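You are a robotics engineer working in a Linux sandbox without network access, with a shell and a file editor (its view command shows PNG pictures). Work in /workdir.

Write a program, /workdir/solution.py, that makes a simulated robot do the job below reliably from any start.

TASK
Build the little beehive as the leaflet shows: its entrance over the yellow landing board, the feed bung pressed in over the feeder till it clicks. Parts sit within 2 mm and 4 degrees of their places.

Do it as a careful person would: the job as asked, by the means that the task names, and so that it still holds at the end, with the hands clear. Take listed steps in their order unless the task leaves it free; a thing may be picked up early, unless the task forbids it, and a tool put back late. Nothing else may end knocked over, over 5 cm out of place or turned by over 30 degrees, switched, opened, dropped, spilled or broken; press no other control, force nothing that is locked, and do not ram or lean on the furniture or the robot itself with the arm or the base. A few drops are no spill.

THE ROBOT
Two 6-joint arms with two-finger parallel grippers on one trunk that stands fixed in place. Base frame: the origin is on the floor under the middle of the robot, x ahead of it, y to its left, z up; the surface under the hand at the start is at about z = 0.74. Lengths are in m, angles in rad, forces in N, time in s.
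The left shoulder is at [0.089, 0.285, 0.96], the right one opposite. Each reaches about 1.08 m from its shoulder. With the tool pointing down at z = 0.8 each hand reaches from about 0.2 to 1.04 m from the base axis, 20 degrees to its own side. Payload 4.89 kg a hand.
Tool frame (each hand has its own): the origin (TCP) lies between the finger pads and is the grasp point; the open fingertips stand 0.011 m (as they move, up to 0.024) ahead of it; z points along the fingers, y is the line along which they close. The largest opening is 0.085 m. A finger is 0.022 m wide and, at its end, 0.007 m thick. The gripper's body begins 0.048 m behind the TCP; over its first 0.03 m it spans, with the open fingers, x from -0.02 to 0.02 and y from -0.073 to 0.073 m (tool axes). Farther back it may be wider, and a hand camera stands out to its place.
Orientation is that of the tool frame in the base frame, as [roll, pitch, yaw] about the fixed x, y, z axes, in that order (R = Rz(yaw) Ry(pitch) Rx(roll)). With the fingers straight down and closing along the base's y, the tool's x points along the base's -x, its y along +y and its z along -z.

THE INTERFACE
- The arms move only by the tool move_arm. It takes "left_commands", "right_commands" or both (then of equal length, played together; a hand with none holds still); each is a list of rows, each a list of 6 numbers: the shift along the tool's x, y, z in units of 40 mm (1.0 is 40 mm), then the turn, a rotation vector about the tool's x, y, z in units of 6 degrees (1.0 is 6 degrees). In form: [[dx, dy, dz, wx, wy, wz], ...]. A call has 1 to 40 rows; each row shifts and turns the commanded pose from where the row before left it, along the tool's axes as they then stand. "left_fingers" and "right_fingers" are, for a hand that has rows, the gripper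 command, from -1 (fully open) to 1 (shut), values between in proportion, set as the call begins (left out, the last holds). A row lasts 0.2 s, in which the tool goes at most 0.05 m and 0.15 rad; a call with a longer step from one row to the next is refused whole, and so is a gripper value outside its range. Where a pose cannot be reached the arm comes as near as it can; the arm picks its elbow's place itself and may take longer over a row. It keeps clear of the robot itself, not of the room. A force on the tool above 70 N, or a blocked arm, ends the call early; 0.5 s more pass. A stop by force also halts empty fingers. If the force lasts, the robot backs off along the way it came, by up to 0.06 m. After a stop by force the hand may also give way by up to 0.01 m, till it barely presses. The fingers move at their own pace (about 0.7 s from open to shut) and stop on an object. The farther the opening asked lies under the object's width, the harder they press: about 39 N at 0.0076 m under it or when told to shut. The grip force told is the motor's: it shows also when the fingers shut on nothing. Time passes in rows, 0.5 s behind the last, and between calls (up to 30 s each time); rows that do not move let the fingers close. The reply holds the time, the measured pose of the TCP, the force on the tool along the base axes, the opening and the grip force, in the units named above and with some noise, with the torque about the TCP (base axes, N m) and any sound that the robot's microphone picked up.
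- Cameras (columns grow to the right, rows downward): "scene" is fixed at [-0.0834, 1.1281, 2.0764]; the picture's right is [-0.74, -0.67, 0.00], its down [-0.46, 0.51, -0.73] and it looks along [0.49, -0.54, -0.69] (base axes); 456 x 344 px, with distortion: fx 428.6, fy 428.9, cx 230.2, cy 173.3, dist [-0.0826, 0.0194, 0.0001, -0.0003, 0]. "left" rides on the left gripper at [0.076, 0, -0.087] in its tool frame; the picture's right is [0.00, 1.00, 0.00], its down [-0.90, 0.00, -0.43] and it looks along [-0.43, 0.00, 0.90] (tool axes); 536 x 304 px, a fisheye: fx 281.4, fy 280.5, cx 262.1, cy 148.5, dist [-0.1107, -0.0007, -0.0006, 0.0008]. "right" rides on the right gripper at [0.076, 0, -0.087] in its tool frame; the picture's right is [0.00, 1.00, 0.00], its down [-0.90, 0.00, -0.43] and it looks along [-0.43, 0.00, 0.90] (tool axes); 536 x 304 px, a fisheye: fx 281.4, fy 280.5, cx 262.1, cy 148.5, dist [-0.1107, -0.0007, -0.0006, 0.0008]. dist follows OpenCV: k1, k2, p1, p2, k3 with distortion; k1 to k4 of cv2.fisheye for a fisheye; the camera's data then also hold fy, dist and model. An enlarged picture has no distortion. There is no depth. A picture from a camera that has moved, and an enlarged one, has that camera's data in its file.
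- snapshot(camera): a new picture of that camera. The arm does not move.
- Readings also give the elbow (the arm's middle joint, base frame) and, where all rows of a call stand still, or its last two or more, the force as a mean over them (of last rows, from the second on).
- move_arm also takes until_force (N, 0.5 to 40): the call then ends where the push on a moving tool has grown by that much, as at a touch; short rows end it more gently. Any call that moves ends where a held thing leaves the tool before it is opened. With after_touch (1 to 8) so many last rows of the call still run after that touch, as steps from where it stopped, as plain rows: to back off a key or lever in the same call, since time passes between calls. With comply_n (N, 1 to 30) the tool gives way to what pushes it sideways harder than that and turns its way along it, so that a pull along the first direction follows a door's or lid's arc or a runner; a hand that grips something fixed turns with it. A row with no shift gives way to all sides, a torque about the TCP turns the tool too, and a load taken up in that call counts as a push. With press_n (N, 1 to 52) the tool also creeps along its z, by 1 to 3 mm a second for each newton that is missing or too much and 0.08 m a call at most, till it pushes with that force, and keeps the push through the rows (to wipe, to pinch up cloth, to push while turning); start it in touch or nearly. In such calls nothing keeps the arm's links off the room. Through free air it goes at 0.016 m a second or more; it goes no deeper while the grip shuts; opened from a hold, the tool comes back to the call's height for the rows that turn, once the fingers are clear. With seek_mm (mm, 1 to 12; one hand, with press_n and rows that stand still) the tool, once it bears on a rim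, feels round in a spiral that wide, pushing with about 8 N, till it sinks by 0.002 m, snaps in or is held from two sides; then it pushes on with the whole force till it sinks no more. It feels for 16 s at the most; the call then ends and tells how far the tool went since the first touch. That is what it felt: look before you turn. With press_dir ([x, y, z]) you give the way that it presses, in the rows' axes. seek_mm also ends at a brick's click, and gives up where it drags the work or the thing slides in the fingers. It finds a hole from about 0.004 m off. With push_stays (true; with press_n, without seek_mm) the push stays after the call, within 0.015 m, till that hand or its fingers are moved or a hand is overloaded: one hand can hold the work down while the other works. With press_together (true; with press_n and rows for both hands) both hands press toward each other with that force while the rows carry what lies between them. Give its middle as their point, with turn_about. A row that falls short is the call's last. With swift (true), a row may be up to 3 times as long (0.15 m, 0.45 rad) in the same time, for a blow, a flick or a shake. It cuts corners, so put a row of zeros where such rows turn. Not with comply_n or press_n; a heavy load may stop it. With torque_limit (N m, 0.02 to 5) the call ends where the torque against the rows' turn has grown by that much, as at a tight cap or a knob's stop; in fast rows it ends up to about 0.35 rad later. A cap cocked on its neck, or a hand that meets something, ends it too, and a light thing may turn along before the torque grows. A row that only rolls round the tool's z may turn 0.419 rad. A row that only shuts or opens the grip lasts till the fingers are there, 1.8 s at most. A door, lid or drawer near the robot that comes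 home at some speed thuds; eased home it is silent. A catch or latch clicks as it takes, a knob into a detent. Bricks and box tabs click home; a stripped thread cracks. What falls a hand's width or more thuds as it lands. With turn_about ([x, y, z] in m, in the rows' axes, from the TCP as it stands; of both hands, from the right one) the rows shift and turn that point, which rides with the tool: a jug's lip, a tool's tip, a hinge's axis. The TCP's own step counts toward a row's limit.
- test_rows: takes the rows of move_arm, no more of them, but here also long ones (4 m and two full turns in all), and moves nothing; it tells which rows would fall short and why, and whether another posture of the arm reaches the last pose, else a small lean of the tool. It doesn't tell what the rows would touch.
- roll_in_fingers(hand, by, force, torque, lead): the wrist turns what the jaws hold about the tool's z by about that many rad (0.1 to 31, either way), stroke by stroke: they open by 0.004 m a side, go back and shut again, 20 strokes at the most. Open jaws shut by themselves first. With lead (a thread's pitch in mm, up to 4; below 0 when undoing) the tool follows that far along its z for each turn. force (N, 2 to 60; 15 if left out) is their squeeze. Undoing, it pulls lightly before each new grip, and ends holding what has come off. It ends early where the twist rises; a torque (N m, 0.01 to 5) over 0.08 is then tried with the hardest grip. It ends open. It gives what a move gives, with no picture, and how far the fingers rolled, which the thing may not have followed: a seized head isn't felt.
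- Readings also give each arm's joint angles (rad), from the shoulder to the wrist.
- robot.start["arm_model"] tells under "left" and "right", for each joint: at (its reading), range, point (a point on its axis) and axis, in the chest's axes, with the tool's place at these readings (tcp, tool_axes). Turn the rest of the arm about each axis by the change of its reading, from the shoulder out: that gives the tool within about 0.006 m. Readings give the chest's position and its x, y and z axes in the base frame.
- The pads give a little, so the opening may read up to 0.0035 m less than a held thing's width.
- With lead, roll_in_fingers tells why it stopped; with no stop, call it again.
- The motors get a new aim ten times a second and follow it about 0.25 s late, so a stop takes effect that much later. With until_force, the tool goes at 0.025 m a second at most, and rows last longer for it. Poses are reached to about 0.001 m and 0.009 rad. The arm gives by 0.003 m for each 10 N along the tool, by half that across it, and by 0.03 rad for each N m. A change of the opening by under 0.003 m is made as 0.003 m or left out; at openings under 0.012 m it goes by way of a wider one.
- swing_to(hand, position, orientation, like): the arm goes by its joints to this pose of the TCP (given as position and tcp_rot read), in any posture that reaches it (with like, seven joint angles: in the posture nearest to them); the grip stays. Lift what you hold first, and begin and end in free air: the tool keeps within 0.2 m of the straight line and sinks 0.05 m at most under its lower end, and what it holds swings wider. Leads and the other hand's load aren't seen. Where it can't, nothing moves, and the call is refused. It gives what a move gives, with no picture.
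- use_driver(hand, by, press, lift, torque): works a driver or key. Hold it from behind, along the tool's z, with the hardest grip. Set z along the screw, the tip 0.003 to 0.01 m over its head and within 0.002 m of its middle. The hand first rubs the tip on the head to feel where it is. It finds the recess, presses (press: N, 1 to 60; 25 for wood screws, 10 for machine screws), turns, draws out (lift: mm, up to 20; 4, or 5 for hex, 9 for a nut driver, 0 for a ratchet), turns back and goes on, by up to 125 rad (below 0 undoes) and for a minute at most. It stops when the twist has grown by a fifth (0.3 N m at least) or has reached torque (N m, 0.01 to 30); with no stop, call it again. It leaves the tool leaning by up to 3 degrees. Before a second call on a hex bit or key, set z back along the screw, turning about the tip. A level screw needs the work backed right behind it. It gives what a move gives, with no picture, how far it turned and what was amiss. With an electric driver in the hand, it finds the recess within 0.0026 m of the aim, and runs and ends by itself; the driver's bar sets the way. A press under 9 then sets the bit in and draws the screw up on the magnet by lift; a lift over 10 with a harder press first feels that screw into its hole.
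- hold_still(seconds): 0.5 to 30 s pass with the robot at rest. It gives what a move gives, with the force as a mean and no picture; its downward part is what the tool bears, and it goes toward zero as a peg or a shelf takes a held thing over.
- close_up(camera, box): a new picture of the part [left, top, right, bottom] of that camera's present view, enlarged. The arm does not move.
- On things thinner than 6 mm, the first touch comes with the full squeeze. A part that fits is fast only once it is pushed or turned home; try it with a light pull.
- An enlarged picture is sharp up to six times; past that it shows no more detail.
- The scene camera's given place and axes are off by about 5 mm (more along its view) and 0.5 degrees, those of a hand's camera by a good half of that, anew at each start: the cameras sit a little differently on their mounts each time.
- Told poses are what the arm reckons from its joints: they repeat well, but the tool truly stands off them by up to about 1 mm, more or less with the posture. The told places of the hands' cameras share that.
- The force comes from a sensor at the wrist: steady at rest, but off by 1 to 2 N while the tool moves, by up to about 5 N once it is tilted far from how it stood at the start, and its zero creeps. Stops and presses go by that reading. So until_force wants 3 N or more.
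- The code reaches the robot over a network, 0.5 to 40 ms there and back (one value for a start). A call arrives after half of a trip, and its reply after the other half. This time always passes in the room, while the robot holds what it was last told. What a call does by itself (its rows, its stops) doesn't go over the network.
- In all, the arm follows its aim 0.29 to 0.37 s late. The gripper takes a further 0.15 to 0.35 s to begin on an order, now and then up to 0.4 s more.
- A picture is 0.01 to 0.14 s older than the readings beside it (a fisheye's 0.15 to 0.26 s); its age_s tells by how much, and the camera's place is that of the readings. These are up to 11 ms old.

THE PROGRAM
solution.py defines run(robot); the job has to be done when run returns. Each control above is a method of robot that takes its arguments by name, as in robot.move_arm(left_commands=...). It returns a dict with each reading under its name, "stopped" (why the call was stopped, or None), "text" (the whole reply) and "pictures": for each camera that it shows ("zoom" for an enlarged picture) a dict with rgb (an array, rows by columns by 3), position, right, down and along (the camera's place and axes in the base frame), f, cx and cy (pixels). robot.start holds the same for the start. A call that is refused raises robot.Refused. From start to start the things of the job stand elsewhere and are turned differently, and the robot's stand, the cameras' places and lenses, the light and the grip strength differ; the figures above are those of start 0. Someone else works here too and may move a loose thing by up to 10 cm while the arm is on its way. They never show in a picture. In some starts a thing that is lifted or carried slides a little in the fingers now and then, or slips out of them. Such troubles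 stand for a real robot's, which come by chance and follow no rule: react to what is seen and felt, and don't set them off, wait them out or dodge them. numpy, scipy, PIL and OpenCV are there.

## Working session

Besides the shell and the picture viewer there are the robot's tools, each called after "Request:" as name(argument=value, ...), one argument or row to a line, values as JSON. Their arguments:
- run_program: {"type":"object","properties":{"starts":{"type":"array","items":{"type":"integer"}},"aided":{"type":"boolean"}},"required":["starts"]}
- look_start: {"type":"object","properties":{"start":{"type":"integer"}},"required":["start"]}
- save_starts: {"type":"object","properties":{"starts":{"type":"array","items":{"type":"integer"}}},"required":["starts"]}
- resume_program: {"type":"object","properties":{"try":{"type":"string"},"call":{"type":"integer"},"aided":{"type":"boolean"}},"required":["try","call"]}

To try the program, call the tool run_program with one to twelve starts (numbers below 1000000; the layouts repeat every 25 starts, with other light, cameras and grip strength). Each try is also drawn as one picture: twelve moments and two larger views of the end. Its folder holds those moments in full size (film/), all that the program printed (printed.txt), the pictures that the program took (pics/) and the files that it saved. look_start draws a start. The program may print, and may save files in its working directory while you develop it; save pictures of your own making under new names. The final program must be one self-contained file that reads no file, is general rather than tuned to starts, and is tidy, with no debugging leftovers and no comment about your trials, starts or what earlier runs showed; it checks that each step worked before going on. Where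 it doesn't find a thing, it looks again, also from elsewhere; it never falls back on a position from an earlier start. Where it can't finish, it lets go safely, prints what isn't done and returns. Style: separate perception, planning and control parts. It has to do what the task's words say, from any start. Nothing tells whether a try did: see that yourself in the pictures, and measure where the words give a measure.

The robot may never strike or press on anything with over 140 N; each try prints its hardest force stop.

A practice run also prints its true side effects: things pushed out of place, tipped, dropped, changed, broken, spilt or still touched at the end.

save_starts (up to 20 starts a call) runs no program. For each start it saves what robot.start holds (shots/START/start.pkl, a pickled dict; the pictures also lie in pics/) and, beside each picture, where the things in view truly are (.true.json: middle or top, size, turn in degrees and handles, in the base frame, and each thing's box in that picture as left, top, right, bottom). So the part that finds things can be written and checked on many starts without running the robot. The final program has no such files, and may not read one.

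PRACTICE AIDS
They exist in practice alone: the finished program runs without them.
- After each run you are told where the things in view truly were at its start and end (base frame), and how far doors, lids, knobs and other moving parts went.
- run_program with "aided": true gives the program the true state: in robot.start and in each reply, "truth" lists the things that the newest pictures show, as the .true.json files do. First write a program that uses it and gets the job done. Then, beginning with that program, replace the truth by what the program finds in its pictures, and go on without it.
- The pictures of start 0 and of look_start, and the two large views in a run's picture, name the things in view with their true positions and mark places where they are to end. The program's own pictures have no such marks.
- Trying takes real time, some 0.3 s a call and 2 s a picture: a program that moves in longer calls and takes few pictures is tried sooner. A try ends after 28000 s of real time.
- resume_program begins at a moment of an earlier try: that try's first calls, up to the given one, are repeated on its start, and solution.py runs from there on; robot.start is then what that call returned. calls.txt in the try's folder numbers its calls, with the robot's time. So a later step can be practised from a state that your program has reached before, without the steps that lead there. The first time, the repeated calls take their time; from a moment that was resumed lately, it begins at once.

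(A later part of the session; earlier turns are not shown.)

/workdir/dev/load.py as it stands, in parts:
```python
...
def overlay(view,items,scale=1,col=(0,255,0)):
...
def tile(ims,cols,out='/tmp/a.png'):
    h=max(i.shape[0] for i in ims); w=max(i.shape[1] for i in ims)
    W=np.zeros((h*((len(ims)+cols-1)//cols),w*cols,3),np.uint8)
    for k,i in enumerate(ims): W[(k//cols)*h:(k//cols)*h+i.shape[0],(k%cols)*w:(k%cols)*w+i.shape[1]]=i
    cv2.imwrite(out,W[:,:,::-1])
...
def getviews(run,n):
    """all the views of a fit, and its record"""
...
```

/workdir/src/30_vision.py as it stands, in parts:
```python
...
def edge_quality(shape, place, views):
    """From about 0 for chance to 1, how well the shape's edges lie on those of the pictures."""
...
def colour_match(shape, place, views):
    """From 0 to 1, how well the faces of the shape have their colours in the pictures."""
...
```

```bash
cd /workdir; for s in 31 33 34; do echo == $s; grep -v "bias" runs/018_start$s/log.txt | grep -m3 -B5 -A3 "MISHAP" | cut -c1-170; grep "lowered\|pressed\|SOUND" runs/018_start$s/log.txt | cut -c1-50 | tr '\n' ';'; done; grep -B4 -A1 "left the tool" runs/018_start32/moves.txt | cut -c1-200;  grep -v "bias" runs/018_start32/log.txt | grep -B8 -A12 "frame slipped" | cut -c1-170
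```

```text
== 31
  lowered: over 0.7 of 11, off [-0.5  0.3] F [ 0.1 -0.1  1.6]
  #63 inspect feed bung q0.49 d[-1.1  0.1 -0.1] r[-0.  0. -0.] | err[-0.6  0.2 -1.5] yaw -3.2 tilt 0
  SOUND 'snap' 682.0
  pressed to 0.3 1
STEP cell plug right tilt 0 cost 1.2 t=683.5
MISHAP there is no clear path for the right hand 683.5
STEP cell plug right tilt 0 cost 1.2 t=683.5
MISHAP there is no clear path for the right hand 683.5
MISHAP there is no clear path for the right hand 683.5
MISHAP there is no clear path for the right hand 683.5
MISHAP there is no clear path for the right hand 683.5
MISHAP there is no clear path for the right hand 683.5
  lowered: over 0.1 of 6, off [-0.2  0.2] F [0.6 0;  lowered: over 0.2 of 6, off [-0.  -0.2] F [-0.9 ;  lowered: over 0.5 of 51, off [-0.1  0.3] F [ 0.6;  lowered: over 0.1 of 104, off [ 0.7 -0.9] F [-0.;  lowered: over -0.2 of 104, off [ 0.1 -0.6] F [-0;  lowered: over 0.7 of 88, off [ 0.1 -0.4] F [ 0.3;  lowered: over 1.0 of 88, off [0.2 0.2] F [-0.2 -;  lowered: over 0.1 of 88, off [-0.1 -0.8] F [0.  ;  lowered: over 0.0 of 4, off [-0.  -0.2] F [-0.4 ;  lowered: over 0.7 of 11, off [-0.5  0.3] F [ 0.1;  SOUND 'snap' 682.0;  pressed to 0.3 1;== 33
  #24 held 0.47* 0.49 0.48 entrance slide q0.47 d[-0.3  0.1 -0.6] r[ 0.  -0.1 -0. ] | err[-1.5  0.7  1. ] yaw 0.1 tilt 33
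  #25 taker entrance slide q0.43 d[-1.7  1.5 -1.5] r[ 2.5 -0.2 -1. ] | err[-2.  -0.3 -1.2] yaw -0.9 tilt 33
  #26 held 0.38 0.50* 0.50 entrance slide q0.50 d[-1.2  0.7  4.2] r[-0.6  1.3 -0. ] | err[-0.3  0.1  4.8] yaw -0.6 tilt 3
  #27 update body q0.28 d[-0.3  2.3 -0.1] r[ 0.  -0.  -0.5] | err[-0.5  1.6 -0.1] yaw -0.2 tilt 0
  lowered: over -4.1 of 51, off [0.8 0.2] F [0.3 0.6 1.6]
MISHAP the entrance slide meets nothing at its seat 347.9
  #28 held 0.27* 0.30 0.30 entrance slide q0.27 d[ 0.1 -0.4 -0.1] r[ 0.4 -0.2  0. ] | err[-0.8  0.4  4.3] yaw -0.3 tilt 1
  group floor q0.30 moved [ 1.5 -2.4 -0.2]
  group rack q0.25 moved [-0.2 -0.3  0.1]
--
  #71 held 0.39* 0.39 0.39 crown board q0.39 d[-0.2 -0.1 -0.7] r[0.1 0.  0. ] | err[1.2 2.4 0.9] yaw -1.5 tilt 1
  lowered: over 1.2 of 4, off [-1.1 -1.7] F [-0.7 -0.8 -0.7]
  #72 inspect crown board q0.12 d[-1.3 -1.5 -0.1] r[-0.   0.  -0.3] | err[-1.9 -0.5 -1. ] yaw -0.9 tilt 0
STEP feed bung right tilt 15 cost 1.7 t=836.8
  #73 update feed bung q0.13 d[-3.1 -1.3 -0.1] r[-0.  0. -0.] | err[-2.1  1.5  0.2] yaw 14.0 tilt 0
MISHAP the feed bung is not where it was 851.0
  group floor q0.41 moved [ 1.3 -2.1 -0.2]
  group rack q0.27 moved [ 0.4 -0.6 -0. ]
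  locate cell plug q0.05 (needs 0.26) [ 0.709 -0.489  0.74 ]
  locate feed bung q0.35 (needs 0.14) [ 0.713 -0.498  0.74 ]
STEP feed bung right tilt 15 cost 1.7 t=885.1
  #74 update feed bung q0.12 d[-2.2 -0.6 -0.2] r[-0. -0. -0.] | err[-1.8  1.6  0.1] yaw 14.0 tilt 0
MISHAP the feed bung is not where it was 902.7
  group floor q0.30 moved [ 0.3  0.8 -0.1]
  group rack q0.24 moved [-0.1  0.3 -0.1]
  locate roof q0.05 (needs 0.33) [0.764 0.674 0.74 ]
  lowered: over 4.8 of 6, off [-0.4 -0.7] F [ 0.1 ;  lowered: over -0.4 of 6, off [-0.   0.3] F [ 0.5;  lowered: over -0.5 of 6, off [0.1 0.1] F [ 0.4 -;  lowered: over -4.1 of 51, off [0.8 0.2] F [0.3 0;  lowered: over -0.6 of 51, off [-0.6  0.7] F [1.1;  lowered: over 0.1 of 104, off [-1.2  0. ] F [0.5;  lowered: over -0.1 of 104, off [-0.3  0.4] F [0.;  lowered: over 1.4 of 88, off [ 0.1 -0.8] F [0.4 ;  lowered: over 1.6 of 88, off [ 0.4 -0. ] F [ 1. ;  lowered: over -0.6 of 88, off [-0.1  0. ] F [1.2;  lowered: over 3.3 of 4, off [0.1 0.5] F [-0.5 -0;  lowered: over 2.5 of 4, off [ 0.4 -0.2] F [-0.2 ;  lowered: over 2.7 of 4, off [1.3 0.1] F [-0.2 -0;  lowered: over 3.2 of 4, off [-1.2  0. ] F [-0.1 ;  lowered: over 3.3 of 4, off [0.1 1.6] F [-0.3 -0;  lowered: over 3.1 of 4, off [ 0.6 -0.7] F [-1.5 ;  lowered: over 3.3 of 4, off [2.1 1.8] F [-1.   0;  lowered: over 1.2 of 4, off [-1.1 -1.7] F [-0.7 ;== 34
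  #55 held 0.44* 0.44 0.44 crown board q0.44 d[-0.1 -0.  -0.1] r[-0.   0.1 -0.1] | err[-0.6 -0.2 -0.5] yaw -0.4 tilt 1
  lowered: over 0.5 of 4, off [-0.3  0.2] F [-0.2  0.5 -1.2]
  #56 inspect crown board q0.38 d[-0.1 -0.   0.1] r[0.  0.  0.2] | err[ 0.1  0.8 -0.1] yaw 0.0 tilt 0
STEP feed bung right tilt 0 cost 1.5 t=628.1
  #57 update feed bung q0.49 d[ 0.3 -0.4 -0. ] r[ 0.  0. -0.] | err[ 0.7 -0.5  0.3] yaw 4.0 tilt 0
MISHAP the fingers missed the feed bung 653.4
STEP feed bung right tilt 0 cost 1.5 t=653.4
  #58 update feed bung q0.46 d[ 44.1 -59.7   0.1] r[ 0. -0.  0.] | err[-0.2 -0.2 -0.6] yaw 4.0 tilt 0
MISHAP the feed bung has moved 662.8
STEP feed bung right tilt 0 cost 1.5 t=662.8
  #59 update feed bung q0.46 d[ 0.3  0.3 -0.2] r[ 0.  0. -0.] | err[ 0.1  0.1 -0.8] yaw 4.0 tilt 0
  #60 grasped feed bung q0.47 d[-0.6 -0.7  0. ] r[-0.1  0.  -0.1] | err[-1.   0.8  0.8] yaw 4.1 tilt 0
  lowered: over 0.1 of 6, off [ 0.3 -0. ] F [-0.1 ;  lowered: over -0.3 of 6, off [ 0.7 -0.3] F [-1.2;  lowered: over 0.4 of 51, off [ 0.4 -0.2] F [ 0.2;  lowered: over 0.3 of 104, off [-0.4  0.4] F [-1.;  lowered: over 0.1 of 104, off [-0.5 -0.2] F [-0.;  lowered: over 0.9 of 88, off [-0.  -0.1] F [-0.7;  lowered: over 1.3 of 88, off [-0.6 -0.2] F [ 0. ;  lowered: over 0.4 of 88, off [-0.2 -0.4] F [-0.3;  lowered: over 0.5 of 4, off [-0.3  0.2] F [-0.2 ;  lowered: over 0.9 of 11, off [0.4 0.4] F [-0.3  ;  SOUND 'snap' 710.6;  pressed to 0.6 1;  lowered: over -0.1 of 19, off [ 0.3 -0.1] F [-0.;  lowered: over -0.2 of 22, off [0.4 0.3] F [-0.5 ;64.8 right 5 {'right_fingers': 0.5764705882352941} [0.675, -0.0901, 0.873] F [0.0, 0.1, 0.1] [0.02, -0.01, 0.01] w 0.018 0.1  
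67.5 right 2 {} [0.6738, -0.0897, 0.815] F [-0.2, -0.2, 0.1] [0.04, -0.03, 0.02] w 0.018 0.0  
70.6 right 12 {'until_force': 6} [0.674, -0.0897, 0.7702] F [-0.3, 0.0, -0.1] [-0.02, -0.05, 0.02] w 0.018 0.1  
72.2 right 2 {'right_fingers': 1.0} [0.674, -0.0897, 0.7702] F [-0.9, -0.3, 0.1] [0.03, -0.12, 0.02] w 0.0048 29.8  
75.9 right 7 {'until_force': 15} [0.674, -0.09, 0.7947] F [-0.7, -0.6, -0.1] [0.1, -0.11, 0.0] w 0.0 27.0 stopped in row 7 (right hand): the held thing left the tool; the commanded pose is now the mea
77.5 right 1 {'right_fingers': 0.5764705882352941} [0.6743, -0.0898, 0.8246] F [-0.2, -0.3, -0.5] [0.04, -0.04, 0.0] w 0.018 0.1  
--
519.8 left 1 {} [0.7326, -0.0256, 0.9724] F [0.5, 0.5, -0.4] [-0.06, 0.07, -0.01] w 0.018 32.4  
520.7 left 1 {} [0.7324, -0.0265, 0.969] F [0.0, 0.3, 0.4] [-0.06, -0.01, -0.01] w 0.018 33.0  
521.6 left 1 {} [0.7317, -0.0273, 0.9679] F [-0.2, 0.0, 0.4] [0.0, -0.04, -0.01] w 0.018 32.8  
523.4 left 6 {'until_force': 3.0} [0.7317, -0.0273, 0.9615] F [0.2, 0.3, 0.7] [-0.05, 0.02, 0.0] w 0.018 32.7  
527.5 left 28 {'until_force': 5.0} [0.7316, -0.027, 0.9108] F [0.1, 0.1, 0.9] [-0.02, -0.01, 0.01] w 0.0 26.1 stopped in row 18 (left hand): the held thing left the tool; the commanded pose is now the
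529.1 left 1 {'left_fingers': 0.3411764705882353} [0.7321, -0.0272, 0.9406] F [0.4, 0.4, 0.1] [-0.06, 0.05, -0.02] w 0.0281 0.0  
  #42 update body q0.63 d[-0.3 -1.8 -0.1] r[ 0.  -0.   0.3] | err[ 0.3 -0.9  0.2] yaw -0.1 tilt 0
  lowered: over -0.3 of 104, off [ 0.3 -1.1] F [ 0.1  0.  -1.7]
  #43 inspect feeder q0.38 d[ 0.7 -1.6 -0.1] r[ 0.   0.  -1.3] | err[ 1.1  0.8 -0. ] yaw -0.4 tilt 0
STEP wax frame left tilt 0 cost 2.3 t=487.7
  #44 update wax frame q0.41 d[-0.4  1.   0. ] r[-0.   0.   0.5] | err[0.1 0.7 0.6] yaw -0.6 tilt 0
  #45 grasped wax frame q0.40 d[-0.1 -0.5 -0. ] r[ 0.2 -0.  -0.2] | err[-0.2 -0.2  0.4] yaw -0.4 tilt 1
  #46 held 0.49 0.53 0.67* wax frame q0.67 d[0.1 0.1 3.7] r[-0.2  0.1  0. ] | err[ 0.   0.9 -0.6] yaw -0.3 tilt 0
  #47 update body q0.51 d[0.4 0.6 0.1] r[-0. -0.  0.] | err[ 0.6 -0.3  0.2] yaw -0.1 tilt 0
MISHAP the wax frame slipped out of the fingers 529.1
  group floor q0.28 moved [-0.9 -0.1 -0.2]
  group rack q0.26 moved [ 0.1  0.1 -0.1]
  locate wax frame q0.05 (needs 0.14) [ 0.602 -0.468  0.748]
MISHAP the wax frame is not to be seen 562.7
  group floor q0.25 moved [ 0.7  0.2 -0.1]
  group rack q0.24 moved [-0.2  0.1  0. ]
  locate wax frame q0.12 (needs 0.14) [ 0.612 -0.484  0.748]
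MISHAP the wax frame is not to be seen 601.4
  group floor q0.28 moved [-0.5 -0.4  0.1]
  group rack q0.24 moved [-0.1 -0.4 -0.1]
  locate wax frame q0.15 (needs 0.14) [ 0.618 -0.426  0.748]
STEP wax frame right tilt 0 cost 2.1 t=640.8
```

```bash
cd /workdir; grep -v "bias" runs/018_start33/log.txt | sed -n '11,32p;92,126p' | cut -c1-150; cd dev; python3 - <<'EOF'
from load import *
ims=[]
for n in (73,62,26):
    vs,k,b,a,d=getviews('018_start33',n)
    for v in vs:
        print(n,k.name,edge_quality(k.shape,a,[v]),colour_match(k.shape,a,[v]))
        ims.append(overlay(v,[(k.shape,a)],800/v.rgb.shape[1])[:600])
tile(ims,2)
EOF
```

```text
cams [ 2.7 -0.9 -0.4 -0.   0.2  0.1] [ 1.6 -3.1  6.2 -0.4  0.1 -0. ] 16 wall -0.72 real 157
site [0.76 0.  ] 0
shift feeder left to [0.82 0.45] cost 0.0
  #1 update feeder q0.40 d[-0.6  0.4 -0.2] r[-0.  -0.  -0.1] | err[-0.4 -1.1 -0.3] yaw 0.5 tilt 0
  #2 grasped feeder q0.28 d[-0.1 -0.6 -0. ] r[ 0.1 -0.  -1.4] | err[ 0.  -1.8  0.3] yaw 1.9 tilt 0
  #3 held 0.66* 0.67 0.67 feeder q0.66 d[ 0.1 -0.1 -0.2] r[0.1 0.1 0.2] | err[-0.2 -1.8  0.7] yaw 1.1 tilt 0
shift mesh screen right to [ 0.845 -0.55 ] cost 0.0
  #4 update mesh screen q0.24 d[-0.1 -1.2 -0.2] r[-0.   0.   0.4] | err[ 0.7 -1.2 -0.2] yaw -0.0 tilt 0
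  #5 grasped mesh screen q0.37 d[ 0.9 -0.7  0. ] r[ 0.3 -0.   0.1] | err[ 0.1 -0.1  0.2] yaw -0.1 tilt 0
  #6 held 0.35 0.40 0.40* mesh screen q0.40 d[-0.3 -0.1  1.4] r[ 0.4 -0.5  0.1] | err[ 0.4 -0.1  1.7] yaw 0.5 tilt 0
shift floor left to [0.76 0.  ] cost 0.8
  #7 update floor q0.45 d[-1.1  1.1 -0.2] r[0.  0.  0.1] | err[-0.7 -1.4 -0.5] yaw -0.3 tilt 0
  #8 grasped floor q0.37 d[ 0.2 -1.1 -0.1] r[ 0.2 -0.1 -0. ] | err[ 0.9 -0.4  0.4] yaw -0.3 tilt 0
  #9 held 0.45* 0.46 0.47 floor q0.45 d[ 0.1 -0.3 -0. ] r[ 0. -0. -0.] | err[ 0.7 -0.9  0.5] yaw 0.3 tilt 0
STEP mesh screen right tilt 0 cost 0.5 t=164.7
  #10 update mesh screen q0.22 d[ 1.   0.6 -0.1] r[-0.   0.  -0.3] | err[-0.   0.6 -0.1] yaw 0.3 tilt 0
  #11 grasped mesh screen q0.33 d[ 1.1 -0.8  0. ] r[ 0.1 -0.   0.2] | err[ 1.  -0.2  0.2] yaw 0.1 tilt 0
  #12 held 0.57* 0.57 0.57 mesh screen q0.57 d[-0.2 -0.  -0.2] r[-0.1  0.   0. ] | err[ 0.4 -0.2  0.7] yaw 0.1 tilt 0
  #13 update floor q0.32 d[-0.2 -2.5 -0. ] r[ 0.  -0.  -0.1] | err[-0.2 -2.5 -0. ] yaw -0.1 tilt 0
  lowered: over 4.8 of 6, off [-0.4 -0.7] F [ 0.1 -0.2 -0.8]
  #14 held 0.62* 0.62 0.62 mesh screen q0.62 d[-0.  -0.1  0.1] r[ 0.1  0.  -0. ] | err[ 0.8 -0.7  0.8] yaw 0.1 tilt 1
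  #15 update floor q0.33 d[-0.3 -1.7 -0. ] r[ 0.  -0.   0.1] | err[-0.5 -3.2 -0. ] yaw -0.0 tilt 0
  lowered: over 1.6 of 88, off [ 0.4 -0. ] F [ 1.  -0.1  1.1]
  #55 inspect wax frame q0.20 d[0.9 1.  0. ] r[-0.   0.  -0.3] | err[ 0.4  0.9 -1.1] yaw -0.9 tilt 0
STEP wax frame left tilt 0 cost 3.1 t=690.2
  #56 update wax frame q0.46 d[ 0.2 -0.1 -0. ] r[-0.  -0.  -0.1] | err[ 0.4 -1.3  0.4] yaw -0.5 tilt 0
  #57 grasped wax frame q0.61 d[ 0.5  0.9 -0. ] r[ 0.1  0.1 -0. ] | err[ 0.1 -0.4  0.5] yaw -0.5 tilt 0
  #58 held 0.64* 0.66 0.68 wax frame q0.64 d[ 0.1  0.  -0.2] r[ 0.  -0.   0.1] | err[ 1.1  0.3 -0.4] yaw 0.1 tilt 0
  #59 update body q0.44 d[-0.1  0.2 -0.1] r[0.  0.  0.1] | err[-0.7 -0.7 -0.8] yaw 0.5 tilt 0
  lowered: over -0.6 of 88, off [-0.1  0. ] F [1.2 0.3 0.9]
  #60 inspect wax frame q0.20 d[1.1 1.5 0. ] r[-0.   0.  -0.4] | err[ 0.4  1.  -1.2] yaw 0.1 tilt 0
STEP crown board right tilt 0 cost 0.3 t=731.3
  #61 update body q0.14 d[ 0.1  1.2 -0.1] r[ 0.   0.  -0.1] | err[-0.7  0.5 -0.9] yaw 0.4 tilt 0
  #62 update crown board q0.24 d[-0.5 -1.2 -0.6] r[-0.   0.  -0.3] | err[-0.1  0.  -1.6] yaw -0.2 tilt 0
  #63 grasped crown board q0.16 d[ 1.   2.7 -0. ] r[-0.4 -0.   1.7] | err[1.2 1.7 1.6] yaw -1.9 tilt 0
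  #64 held 0.38* 0.38 0.38 crown board q0.38 d[ 0. -0. -0.] r[-0.1  0.  -0.1] | err[1.1 1.9 1.7] yaw -1.3 tilt 1
  lowered: over 3.3 of 4, off [0.1 0.5] F [-0.5 -0.9 -1.3]
  #65 held 0.37* 0.36 0.37 crown board q0.37 d[ 0.1  0.  -0. ] r[-0.1 -0.  -0. ] | err[1.1 1.9 1.1] yaw -0.8 tilt 1
  lowered: over 2.5 of 4, off [ 0.4 -0.2] F [-0.2  0.2 -1.3]
  #66 held 0.37* 0.36 0.37 crown board q0.37 d[ 0.1 -0.1  0.7] r[ 0.3 -0.   0. ] | err[1.3 2.6 1.1] yaw -1.3 tilt 1
  lowered: over 2.7 of 4, off [1.3 0.1] F [-0.2 -0.2  1.1]
  #67 held 0.39* 0.38 0.38 crown board q0.39 d[0.1 0.  0.1] r[ 0. -0.  0.] | err[1.5 2.1 1.4] yaw -0.9 tilt 1
  lowered: over 3.2 of 4, off [-1.2  0. ] F [-0.1 -0.3 -1.1]
  #68 held 0.38* 0.37 0.37 crown board q0.38 d[0.1 0.  0.2] r[-0.2 -0.   0. ] | err[1.4 2.6 1.1] yaw -1.3 tilt 0
  lowered: over 3.3 of 4, off [0.1 1.6] F [-0.3 -0.3  0.2]
  #69 held 0.37* 0.38 0.38 crown board q0.37 d[-0.   0.   0.2] r[-0.2 -0.  -0. ] | err[1.5 2.1 1.4] yaw -0.8 tilt 1
  lowered: over 3.1 of 4, off [ 0.6 -0.7] F [-1.5  0.1  0.5]
  #70 held 0.37* 0.37 0.38 crown board q0.37 d[ 0.  -0.1 -0.5] r[0. 0. 0.] | err[1.3 2.4 1.4] yaw -1.3 tilt 1
  lowered: over 3.3 of 4, off [2.1 1.8] F [-1.   0.2  1.2]
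  #71 held 0.39* 0.39 0.39 crown board q0.39 d[-0.2 -0.1 -0.7] r[0.1 0.  0. ] | err[1.2 2.4 0.9] yaw -1.5 tilt 1
  lowered: over 1.2 of 4, off [-1.1 -1.7] F [-0.7 -0.8 -0.7]
  #72 inspect crown board q0.12 d[-1.3 -1.5 -0.1] r[-0.   0.  -0.3] | err[-1.9 -0.5 -1. ] yaw -0.9 tilt 0
STEP feed bung right tilt 15 cost 1.7 t=836.8
  #73 update feed bung q0.13 d[-3.1 -1.3 -0.1] r[-0.  0. -0.] | err[-2.1  1.5  0.2] yaw 14.0 tilt 0
MISHAP the feed bung is not where it was 851.0
  group floor q0.41 moved [ 1.3 -2.1 -0.2]
  group rack q0.27 moved [ 0.4 -0.6 -0. ]
73 feed bung 0.1802246106528329 0.594100665580781
73 feed bung 0.17281569891206125 0.4285497374173221
62 crown board 0.20967074997654822 0.6013131141662598
62 crown board 0.41955751824238 0.6131560802459717
26 entrance slide 0.8847093392166083 0.3178533198638168
```

View /tmp/a.png

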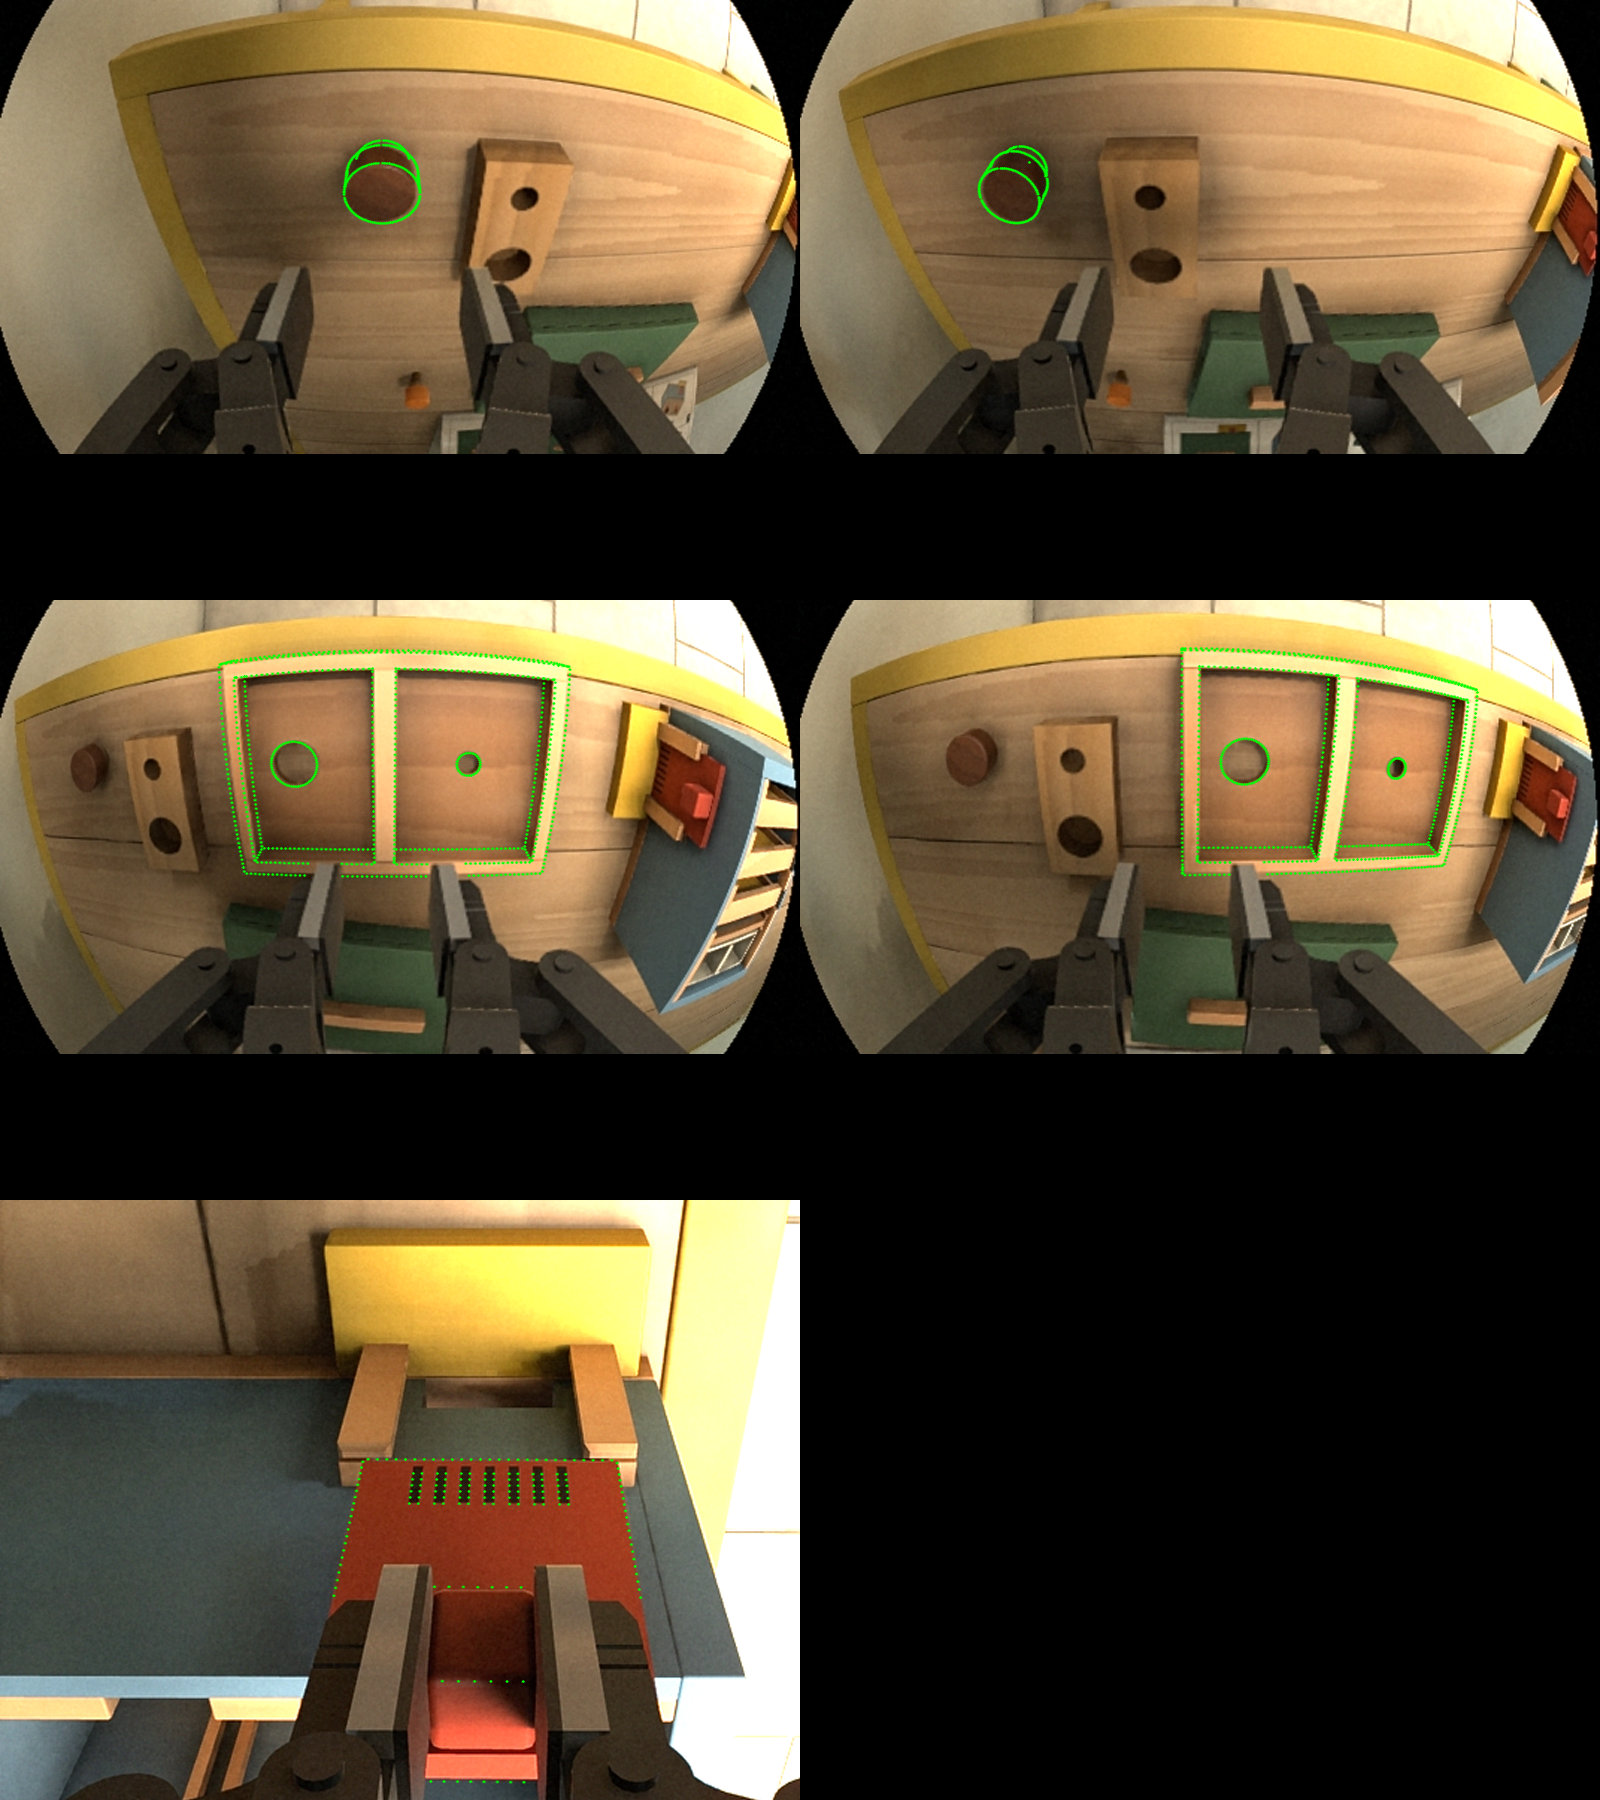

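```bash
cd /workdir; cat build.sh; wc -l src/*; cat src/10_geometry.py src/20_shape.py
```

```text
#!/bin/bash
cd /workdir
if [ "$1" = final ]; then cat src/*.py | grep -v '#DEBUG' > solution.py; else cat src/*.py dev/debug.py > solution.py; fi
python3 -c "import ast;ast.parse(open('/workdir/solution.py').read())"
   124 src/10_geometry.py
   150 src/20_shape.py
    65 src/21_parts.py
   128 src/22_catalogue.py
   323 src/30_vision.py
   133 src/31_search.py
   222 src/32_scene.py
    64 src/40_kinematics.py
   291 src/41_planner.py
   100 src/50_arms.py
   348 src/51_skills.py
   170 src/60_job.py
  2118 total
"""Builds the little beehive of the leaflet with two arms.

The file has five parts: geometry, models of the parts, perception, planning and control.
Poses are 4x4 matrices in the base frame. The hive's frame has x along its long side towards the
feeder, y from the entrance to the back and z up.
"""
import contextlib
import copy
import dataclasses
import functools
import itertools

import cv2
import numpy as np
from scipy.spatial.transform import Rotation

# ======================================================================================
# Geometry
# ======================================================================================

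MM = 0.001
DEG = np.pi / 180
UP = np.array([0.0, 0.0, 1.0])
TOOL_DOWN = np.diag([-1.0, 1.0, -1.0])
TABLE_Z = 0.74
HANDS = ("left", "right")


def unit(v):
    return np.asarray(v, float) / np.linalg.norm(v)


def wrap(angle, period=2 * np.pi):
    return (angle + period / 2) % period - period / 2


def rot(vector):
    return cv2.Rodrigues(np.asarray(vector, float))[0]


def rot_x(angle):
    return rot([angle, 0, 0])


def rot_y(angle):
    return rot([0, angle, 0])


def rot_z(angle):
    return rot([0, 0, angle])


def rot_vector(matrix):
    return Rotation.from_matrix(matrix).as_rotvec()


def pose(position=(0, 0, 0), rotation=None):
    result = np.eye(4)
    result[:3, 3] = position
    if rotation is not None:
        result[:3, :3] = rotation
    return result


def flat_pose(x, y, yaw, z=TABLE_Z):
    return pose([x, y, z], rot_z(yaw))


def inverse(t):
    return np.linalg.inv(t)


def apply(t, points):
    return np.asarray(points, float) @ t[:3, :3].T + t[:3, 3]


def shifted(t, shift):
    """The pose moved along the base axes."""
    return pose(t[:3, 3] + shift, t[:3, :3])


def nudged(t, change, pivot=None):
    """The pose shifted by change[:3] and turned by change[3:] about the pivot, in outer axes."""
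    pivot = t[:3, 3] if pivot is None else pivot
    turn = rot(change[3:])
    return pose(pivot + turn @ (t[:3, 3] - pivot) + change[:3], turn @ t[:3, :3])


def yaw_of(t):
    return np.arctan2(t[1, 0], t[0, 0])


def tilt_of(t):
    return np.arccos(np.clip(t[2, 2], -1, 1))


def turn_between(a, b):
    return np.linalg.norm(rot_vector(a[:3, :3].T @ b[:3, :3]))


def distance(a, b):
    return np.linalg.norm(a[:3, 3] - b[:3, 3])


def blend(a, b, share):
    turn = rot_vector(a[:3, :3].T @ b[:3, :3])
    return pose(a[:3, 3] + share * (b[:3, 3] - a[:3, 3]), a[:3, :3] @ rot(share * turn))


def box_corners(low, high):
    return np.array(list(itertools.product(*zip(low, high))))


def rays_hit_boxes(starts, ends, low, high):
    """Which of the segments from starts to ends pass through any of the boxes."""
    way = np.broadcast_to(ends, starts.shape) - starts
    way = np.where(np.abs(way) < 1e-9, 1e-9, way)
    enter, leave = 0.0, 1.0
    for k in range(3):
        a, b = ((side[:, k, None] - starts[:, k]) / way[:, k] for side in (low, high))
        enter, leave = np.maximum(enter, np.minimum(a, b)), np.minimum(leave, np.maximum(a, b))
    return (enter < leave).any(0)


# ======================================================================================
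# Models of the parts
# ======================================================================================


class Shape:
    """A part made of boxes (x0, x1, y0, y1, z0, z1, material) and upright cylinders
    (x, y, radius, z0, z1, material), with round holes (x, y, radius, z0, z1). All in mm."""

    def __init__(self, boxes=(), cylinders=(), holes=(), spacing=3.0):
        self.boxes = list(boxes)
        self.cylinders = [(np.array(c[:5]) * MM, c[5]) for c in cylinders]
        self.holes = [np.array(h) * MM for h in holes]
        self.box_low = np.array([b[0:6:2] for b in boxes], float).reshape(-1, 3) * MM
        self.box_high = np.array([b[1:6:2] for b in boxes], float).reshape(-1, 3) * MM
        self.box_material = [b[6] for b in boxes]
        lows, highs = list(self.box_low), list(self.box_high)
        for (x, y, r, z0, z1), _ in self.cylinders:
            for a, b in ((0.96, 0.25), (0.25, 0.96), (0.82, 0.55), (0.55, 0.82)):
                lows.append([x - a * r, y - b * r, z0])
                highs.append([x + a * r, y + b * r, z1])
        self.low, self.high = np.array(lows), np.array(highs)
        self.corners = box_corners(self.low.min(0), self.high.max(0))
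        self.centre = self.corners.mean(0)
        self.radius = np.linalg.norm(self.corners[0] - self.centre)
        self.spacing = spacing * MM

    def material_at(self, points):
        """The material at each point, '' in the air. Later boxes lie over earlier ones."""
        result = np.full(len(points), "", dtype="U8")
        for low, high, material in zip(self.box_low, self.box_high, self.box_material):
            result[((points > low) & (points < high)).all(1)] = material
        for (x, y, r, z0, z1), material in self.cylinders + [(h, "") for h in self.holes]:
            within = np.hypot(points[:, 0] - x, points[:, 1] - y) < r
            result[within & (points[:, 2] > z0) & (points[:, 2] < z1)] = material
        return result

    def edges(self):
        """Points and tangents along the creases and the borders between colours."""
        points, tangents, firsts, seconds = [], [], [], []
        axes, spacing = np.eye(3), self.spacing
        for (low, high), k in itertools.product(zip(self.box_low, self.box_high), range(3)):
            i, j = (k + 1) % 3, (k + 2) % 3
            count = int((high[k] - low[k]) / spacing)
            along = low[k] + (np.arange(count) + 0.5) * (high[k] - low[k]) / max(count, 1)
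            for a, b, t in itertools.product((low[i], high[i]), (low[j], high[j]), along):
                points.append(a * axes[i] + b * axes[j] + t * axes[k])
                tangents.append(axes[k]), firsts.append(axes[i]), seconds.append(axes[j])
        for x, y, r, z0, z1 in [c for c, _ in self.cylinders] + self.holes:
            angles = np.linspace(0, 2 * np.pi, max(16, int(4 * np.pi * r / spacing)), endpoint=False)
            for z, angle in itertools.product((z0, z1), angles):
                out = np.array([np.cos(angle), np.sin(angle), 0])
                points.append(np.array([x, y, z]) + r * out)
                tangents.append(np.cross(UP, out)), firsts.append(out), seconds.append(UP)
        points, tangents, firsts, seconds = map(np.array, (points, tangents, firsts, seconds))
        around = np.array([self.material_at(points + 0.05 * MM * (a * firsts + b * seconds))
                           for a, b in ((1, 1), (1, -1), (-1, -1), (-1, 1))])
        solid = around != ""
        flush = (solid.sum(0) == 2) & (solid[0] != solid[2])
        one_colour = ((around == np.sort(around, axis=0)[-1]) | ~solid).all(0)
        keep = np.flatnonzero(solid.any(0) & ~solid.all(0) & ~(flush & one_colour))
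        grain = np.where(np.abs(tangents[keep]) > 0.999, 0.8 * spacing, 0.3 * MM)
        keys = np.c_[np.round(points[keep] / grain), np.round(tangents[keep])]
        keep = keep[np.sort(np.unique(keys, axis=0, return_index=True)[1])]
        return points[keep], tangents[keep]

    def skin(self):
        """Points spread over the faces, with their normals and materials."""
        points, normals = [], []
        for (low, high), k, sign in itertools.product(zip(self.box_low, self.box_high), range(3), (-1, 1)):
            counts = np.maximum(1, ((high - low) / (2.5 * self.spacing)).astype(int))
            ticks = [low[i] + (np.arange(counts[i]) + 0.5) * (high[i] - low[i]) / counts[i] for i in range(3)]
            ticks[k] = [high[k] if sign > 0 else low[k]]
            points += itertools.product(*ticks)
            normals += [sign * np.eye(3)[k]] * (len(points) - len(normals))
        for ((x, y, r, z0, z1), _), angle in itertools.product(self.cylinders, np.arange(12) * np.pi / 6):
            out = np.array([np.cos(angle), np.sin(angle), 0])
            for share, z, normal in ((0.6, z1, UP), (0.6, z0, -UP), (1.0, (z0 + z1) / 2, out)):
                points.append(np.array([x, y, z]) + share * r * out)
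                normals.append(normal)
        points, normals = np.array(points), np.array(normals)
        materials = self.material_at(points - 0.05 * MM * normals)
        keep = (materials != "") & (self.material_at(points + 0.05 * MM * normals) == "")
        return points[keep], normals[keep], materials[keep]

    def patches(self, eye):
        """Points on the faces that are seen from the eye, and their materials."""
        points, normals, materials = self.skin
        sight = eye - points
        seen = (sight * normals).sum(1) > 0.3 * np.linalg.norm(sight, axis=1)
        seen[seen] = ~self.hides(points[seen], eye, -0.15 * MM)
        return points[seen], materials[seen]

    def outline(self, eye):
        """Edge points and their tangents that are seen from the eye, all in the part's frame."""
        points, tangents = [self.edges[0]], [self.edges[1]]
        for (x, y, r, z0, z1), _ in self.cylinders:
            away = np.hypot(eye[0] - x, eye[1] - y)
            if away > 1.5 * r:
                heights = np.arange(z0 + 1.5 * MM, z1 - MM, 1.5 * MM)
                for side in (-1, 1):
                    angle = np.arctan2(eye[1] - y, eye[0] - x) + side * np.arccos(r / away)
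                    rim = np.array([x + r * np.cos(angle), y + r * np.sin(angle), 0])
                    points.append(rim + np.outer(heights, UP))
                    tangents.append(np.tile(UP, (len(heights), 1)))
        points, tangents = np.vstack(points), np.vstack(tangents)
        seen = ~self.hides(points, eye, -0.15 * MM)
        return points[seen], tangents[seen]

    def hides(self, points, eye, margin=0.0):
        return rays_hit_boxes(points, eye, self.low - margin, self.high + margin)


def gap(a, place_a, b, place_b, enough=0.05):
    """About how far two shapes are apart, below 0 where they overlap. Only exact up to `enough`."""
    relative = inverse(place_a) @ place_b
    corners = apply(relative, b.corners)
    apart = np.maximum(corners.min(0) - a.high, a.low - corners.max(0)).max(1)
    near = apart < enough
    if not near.any():
        return apart.min()
    turn = relative[:3, :3]
    axes = np.vstack([np.eye(3), turn.T, np.cross(np.eye(3)[:, None], turn.T).reshape(9, 3)])
    lengths = np.linalg.norm(axes, axis=1)
    axes = (axes[lengths > 1e-3] / lengths[lengths > 1e-3, None]).T
    middle_a, middle_b = (a.low + a.high)[near] / 2 @ axes, apply(relative, (b.low + b.high) / 2) @ axes
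    half_a, half_b = (a.high - a.low)[near] / 2 @ np.abs(axes), (b.high - b.low) / 2 @ np.abs(turn.T @ axes)
    return (np.abs(middle_a[:, None] - middle_b) - half_a[:, None] - half_b).max(2).min()


def height_over_table(shape, place):
    """How far the shape's lowest point is over the table."""
    upward = place[2, :3]
    return np.minimum(shape.low * upward, shape.high * upward).sum(1).min() + place[2, 3] - TABLE_Z


def joined(parts):
    """One shape from the boxes of several; parts lists each shape with its offset in mm."""
    return Shape([(b[0] + x, b[1] + x, b[2] + y, b[3] + y, b[4] + z, b[5] + z, b[6])
                  for shape, (x, y, z) in parts for b in shape.boxes])


def mirrored(boxes, axis):
    """The boxes together with their mirror images along the axis."""
    images = [b[:2 * axis] + (-b[2 * axis + 1], -b[2 * axis]) + b[2 * axis + 2:] for b in boxes]
    return list(boxes) + images
```

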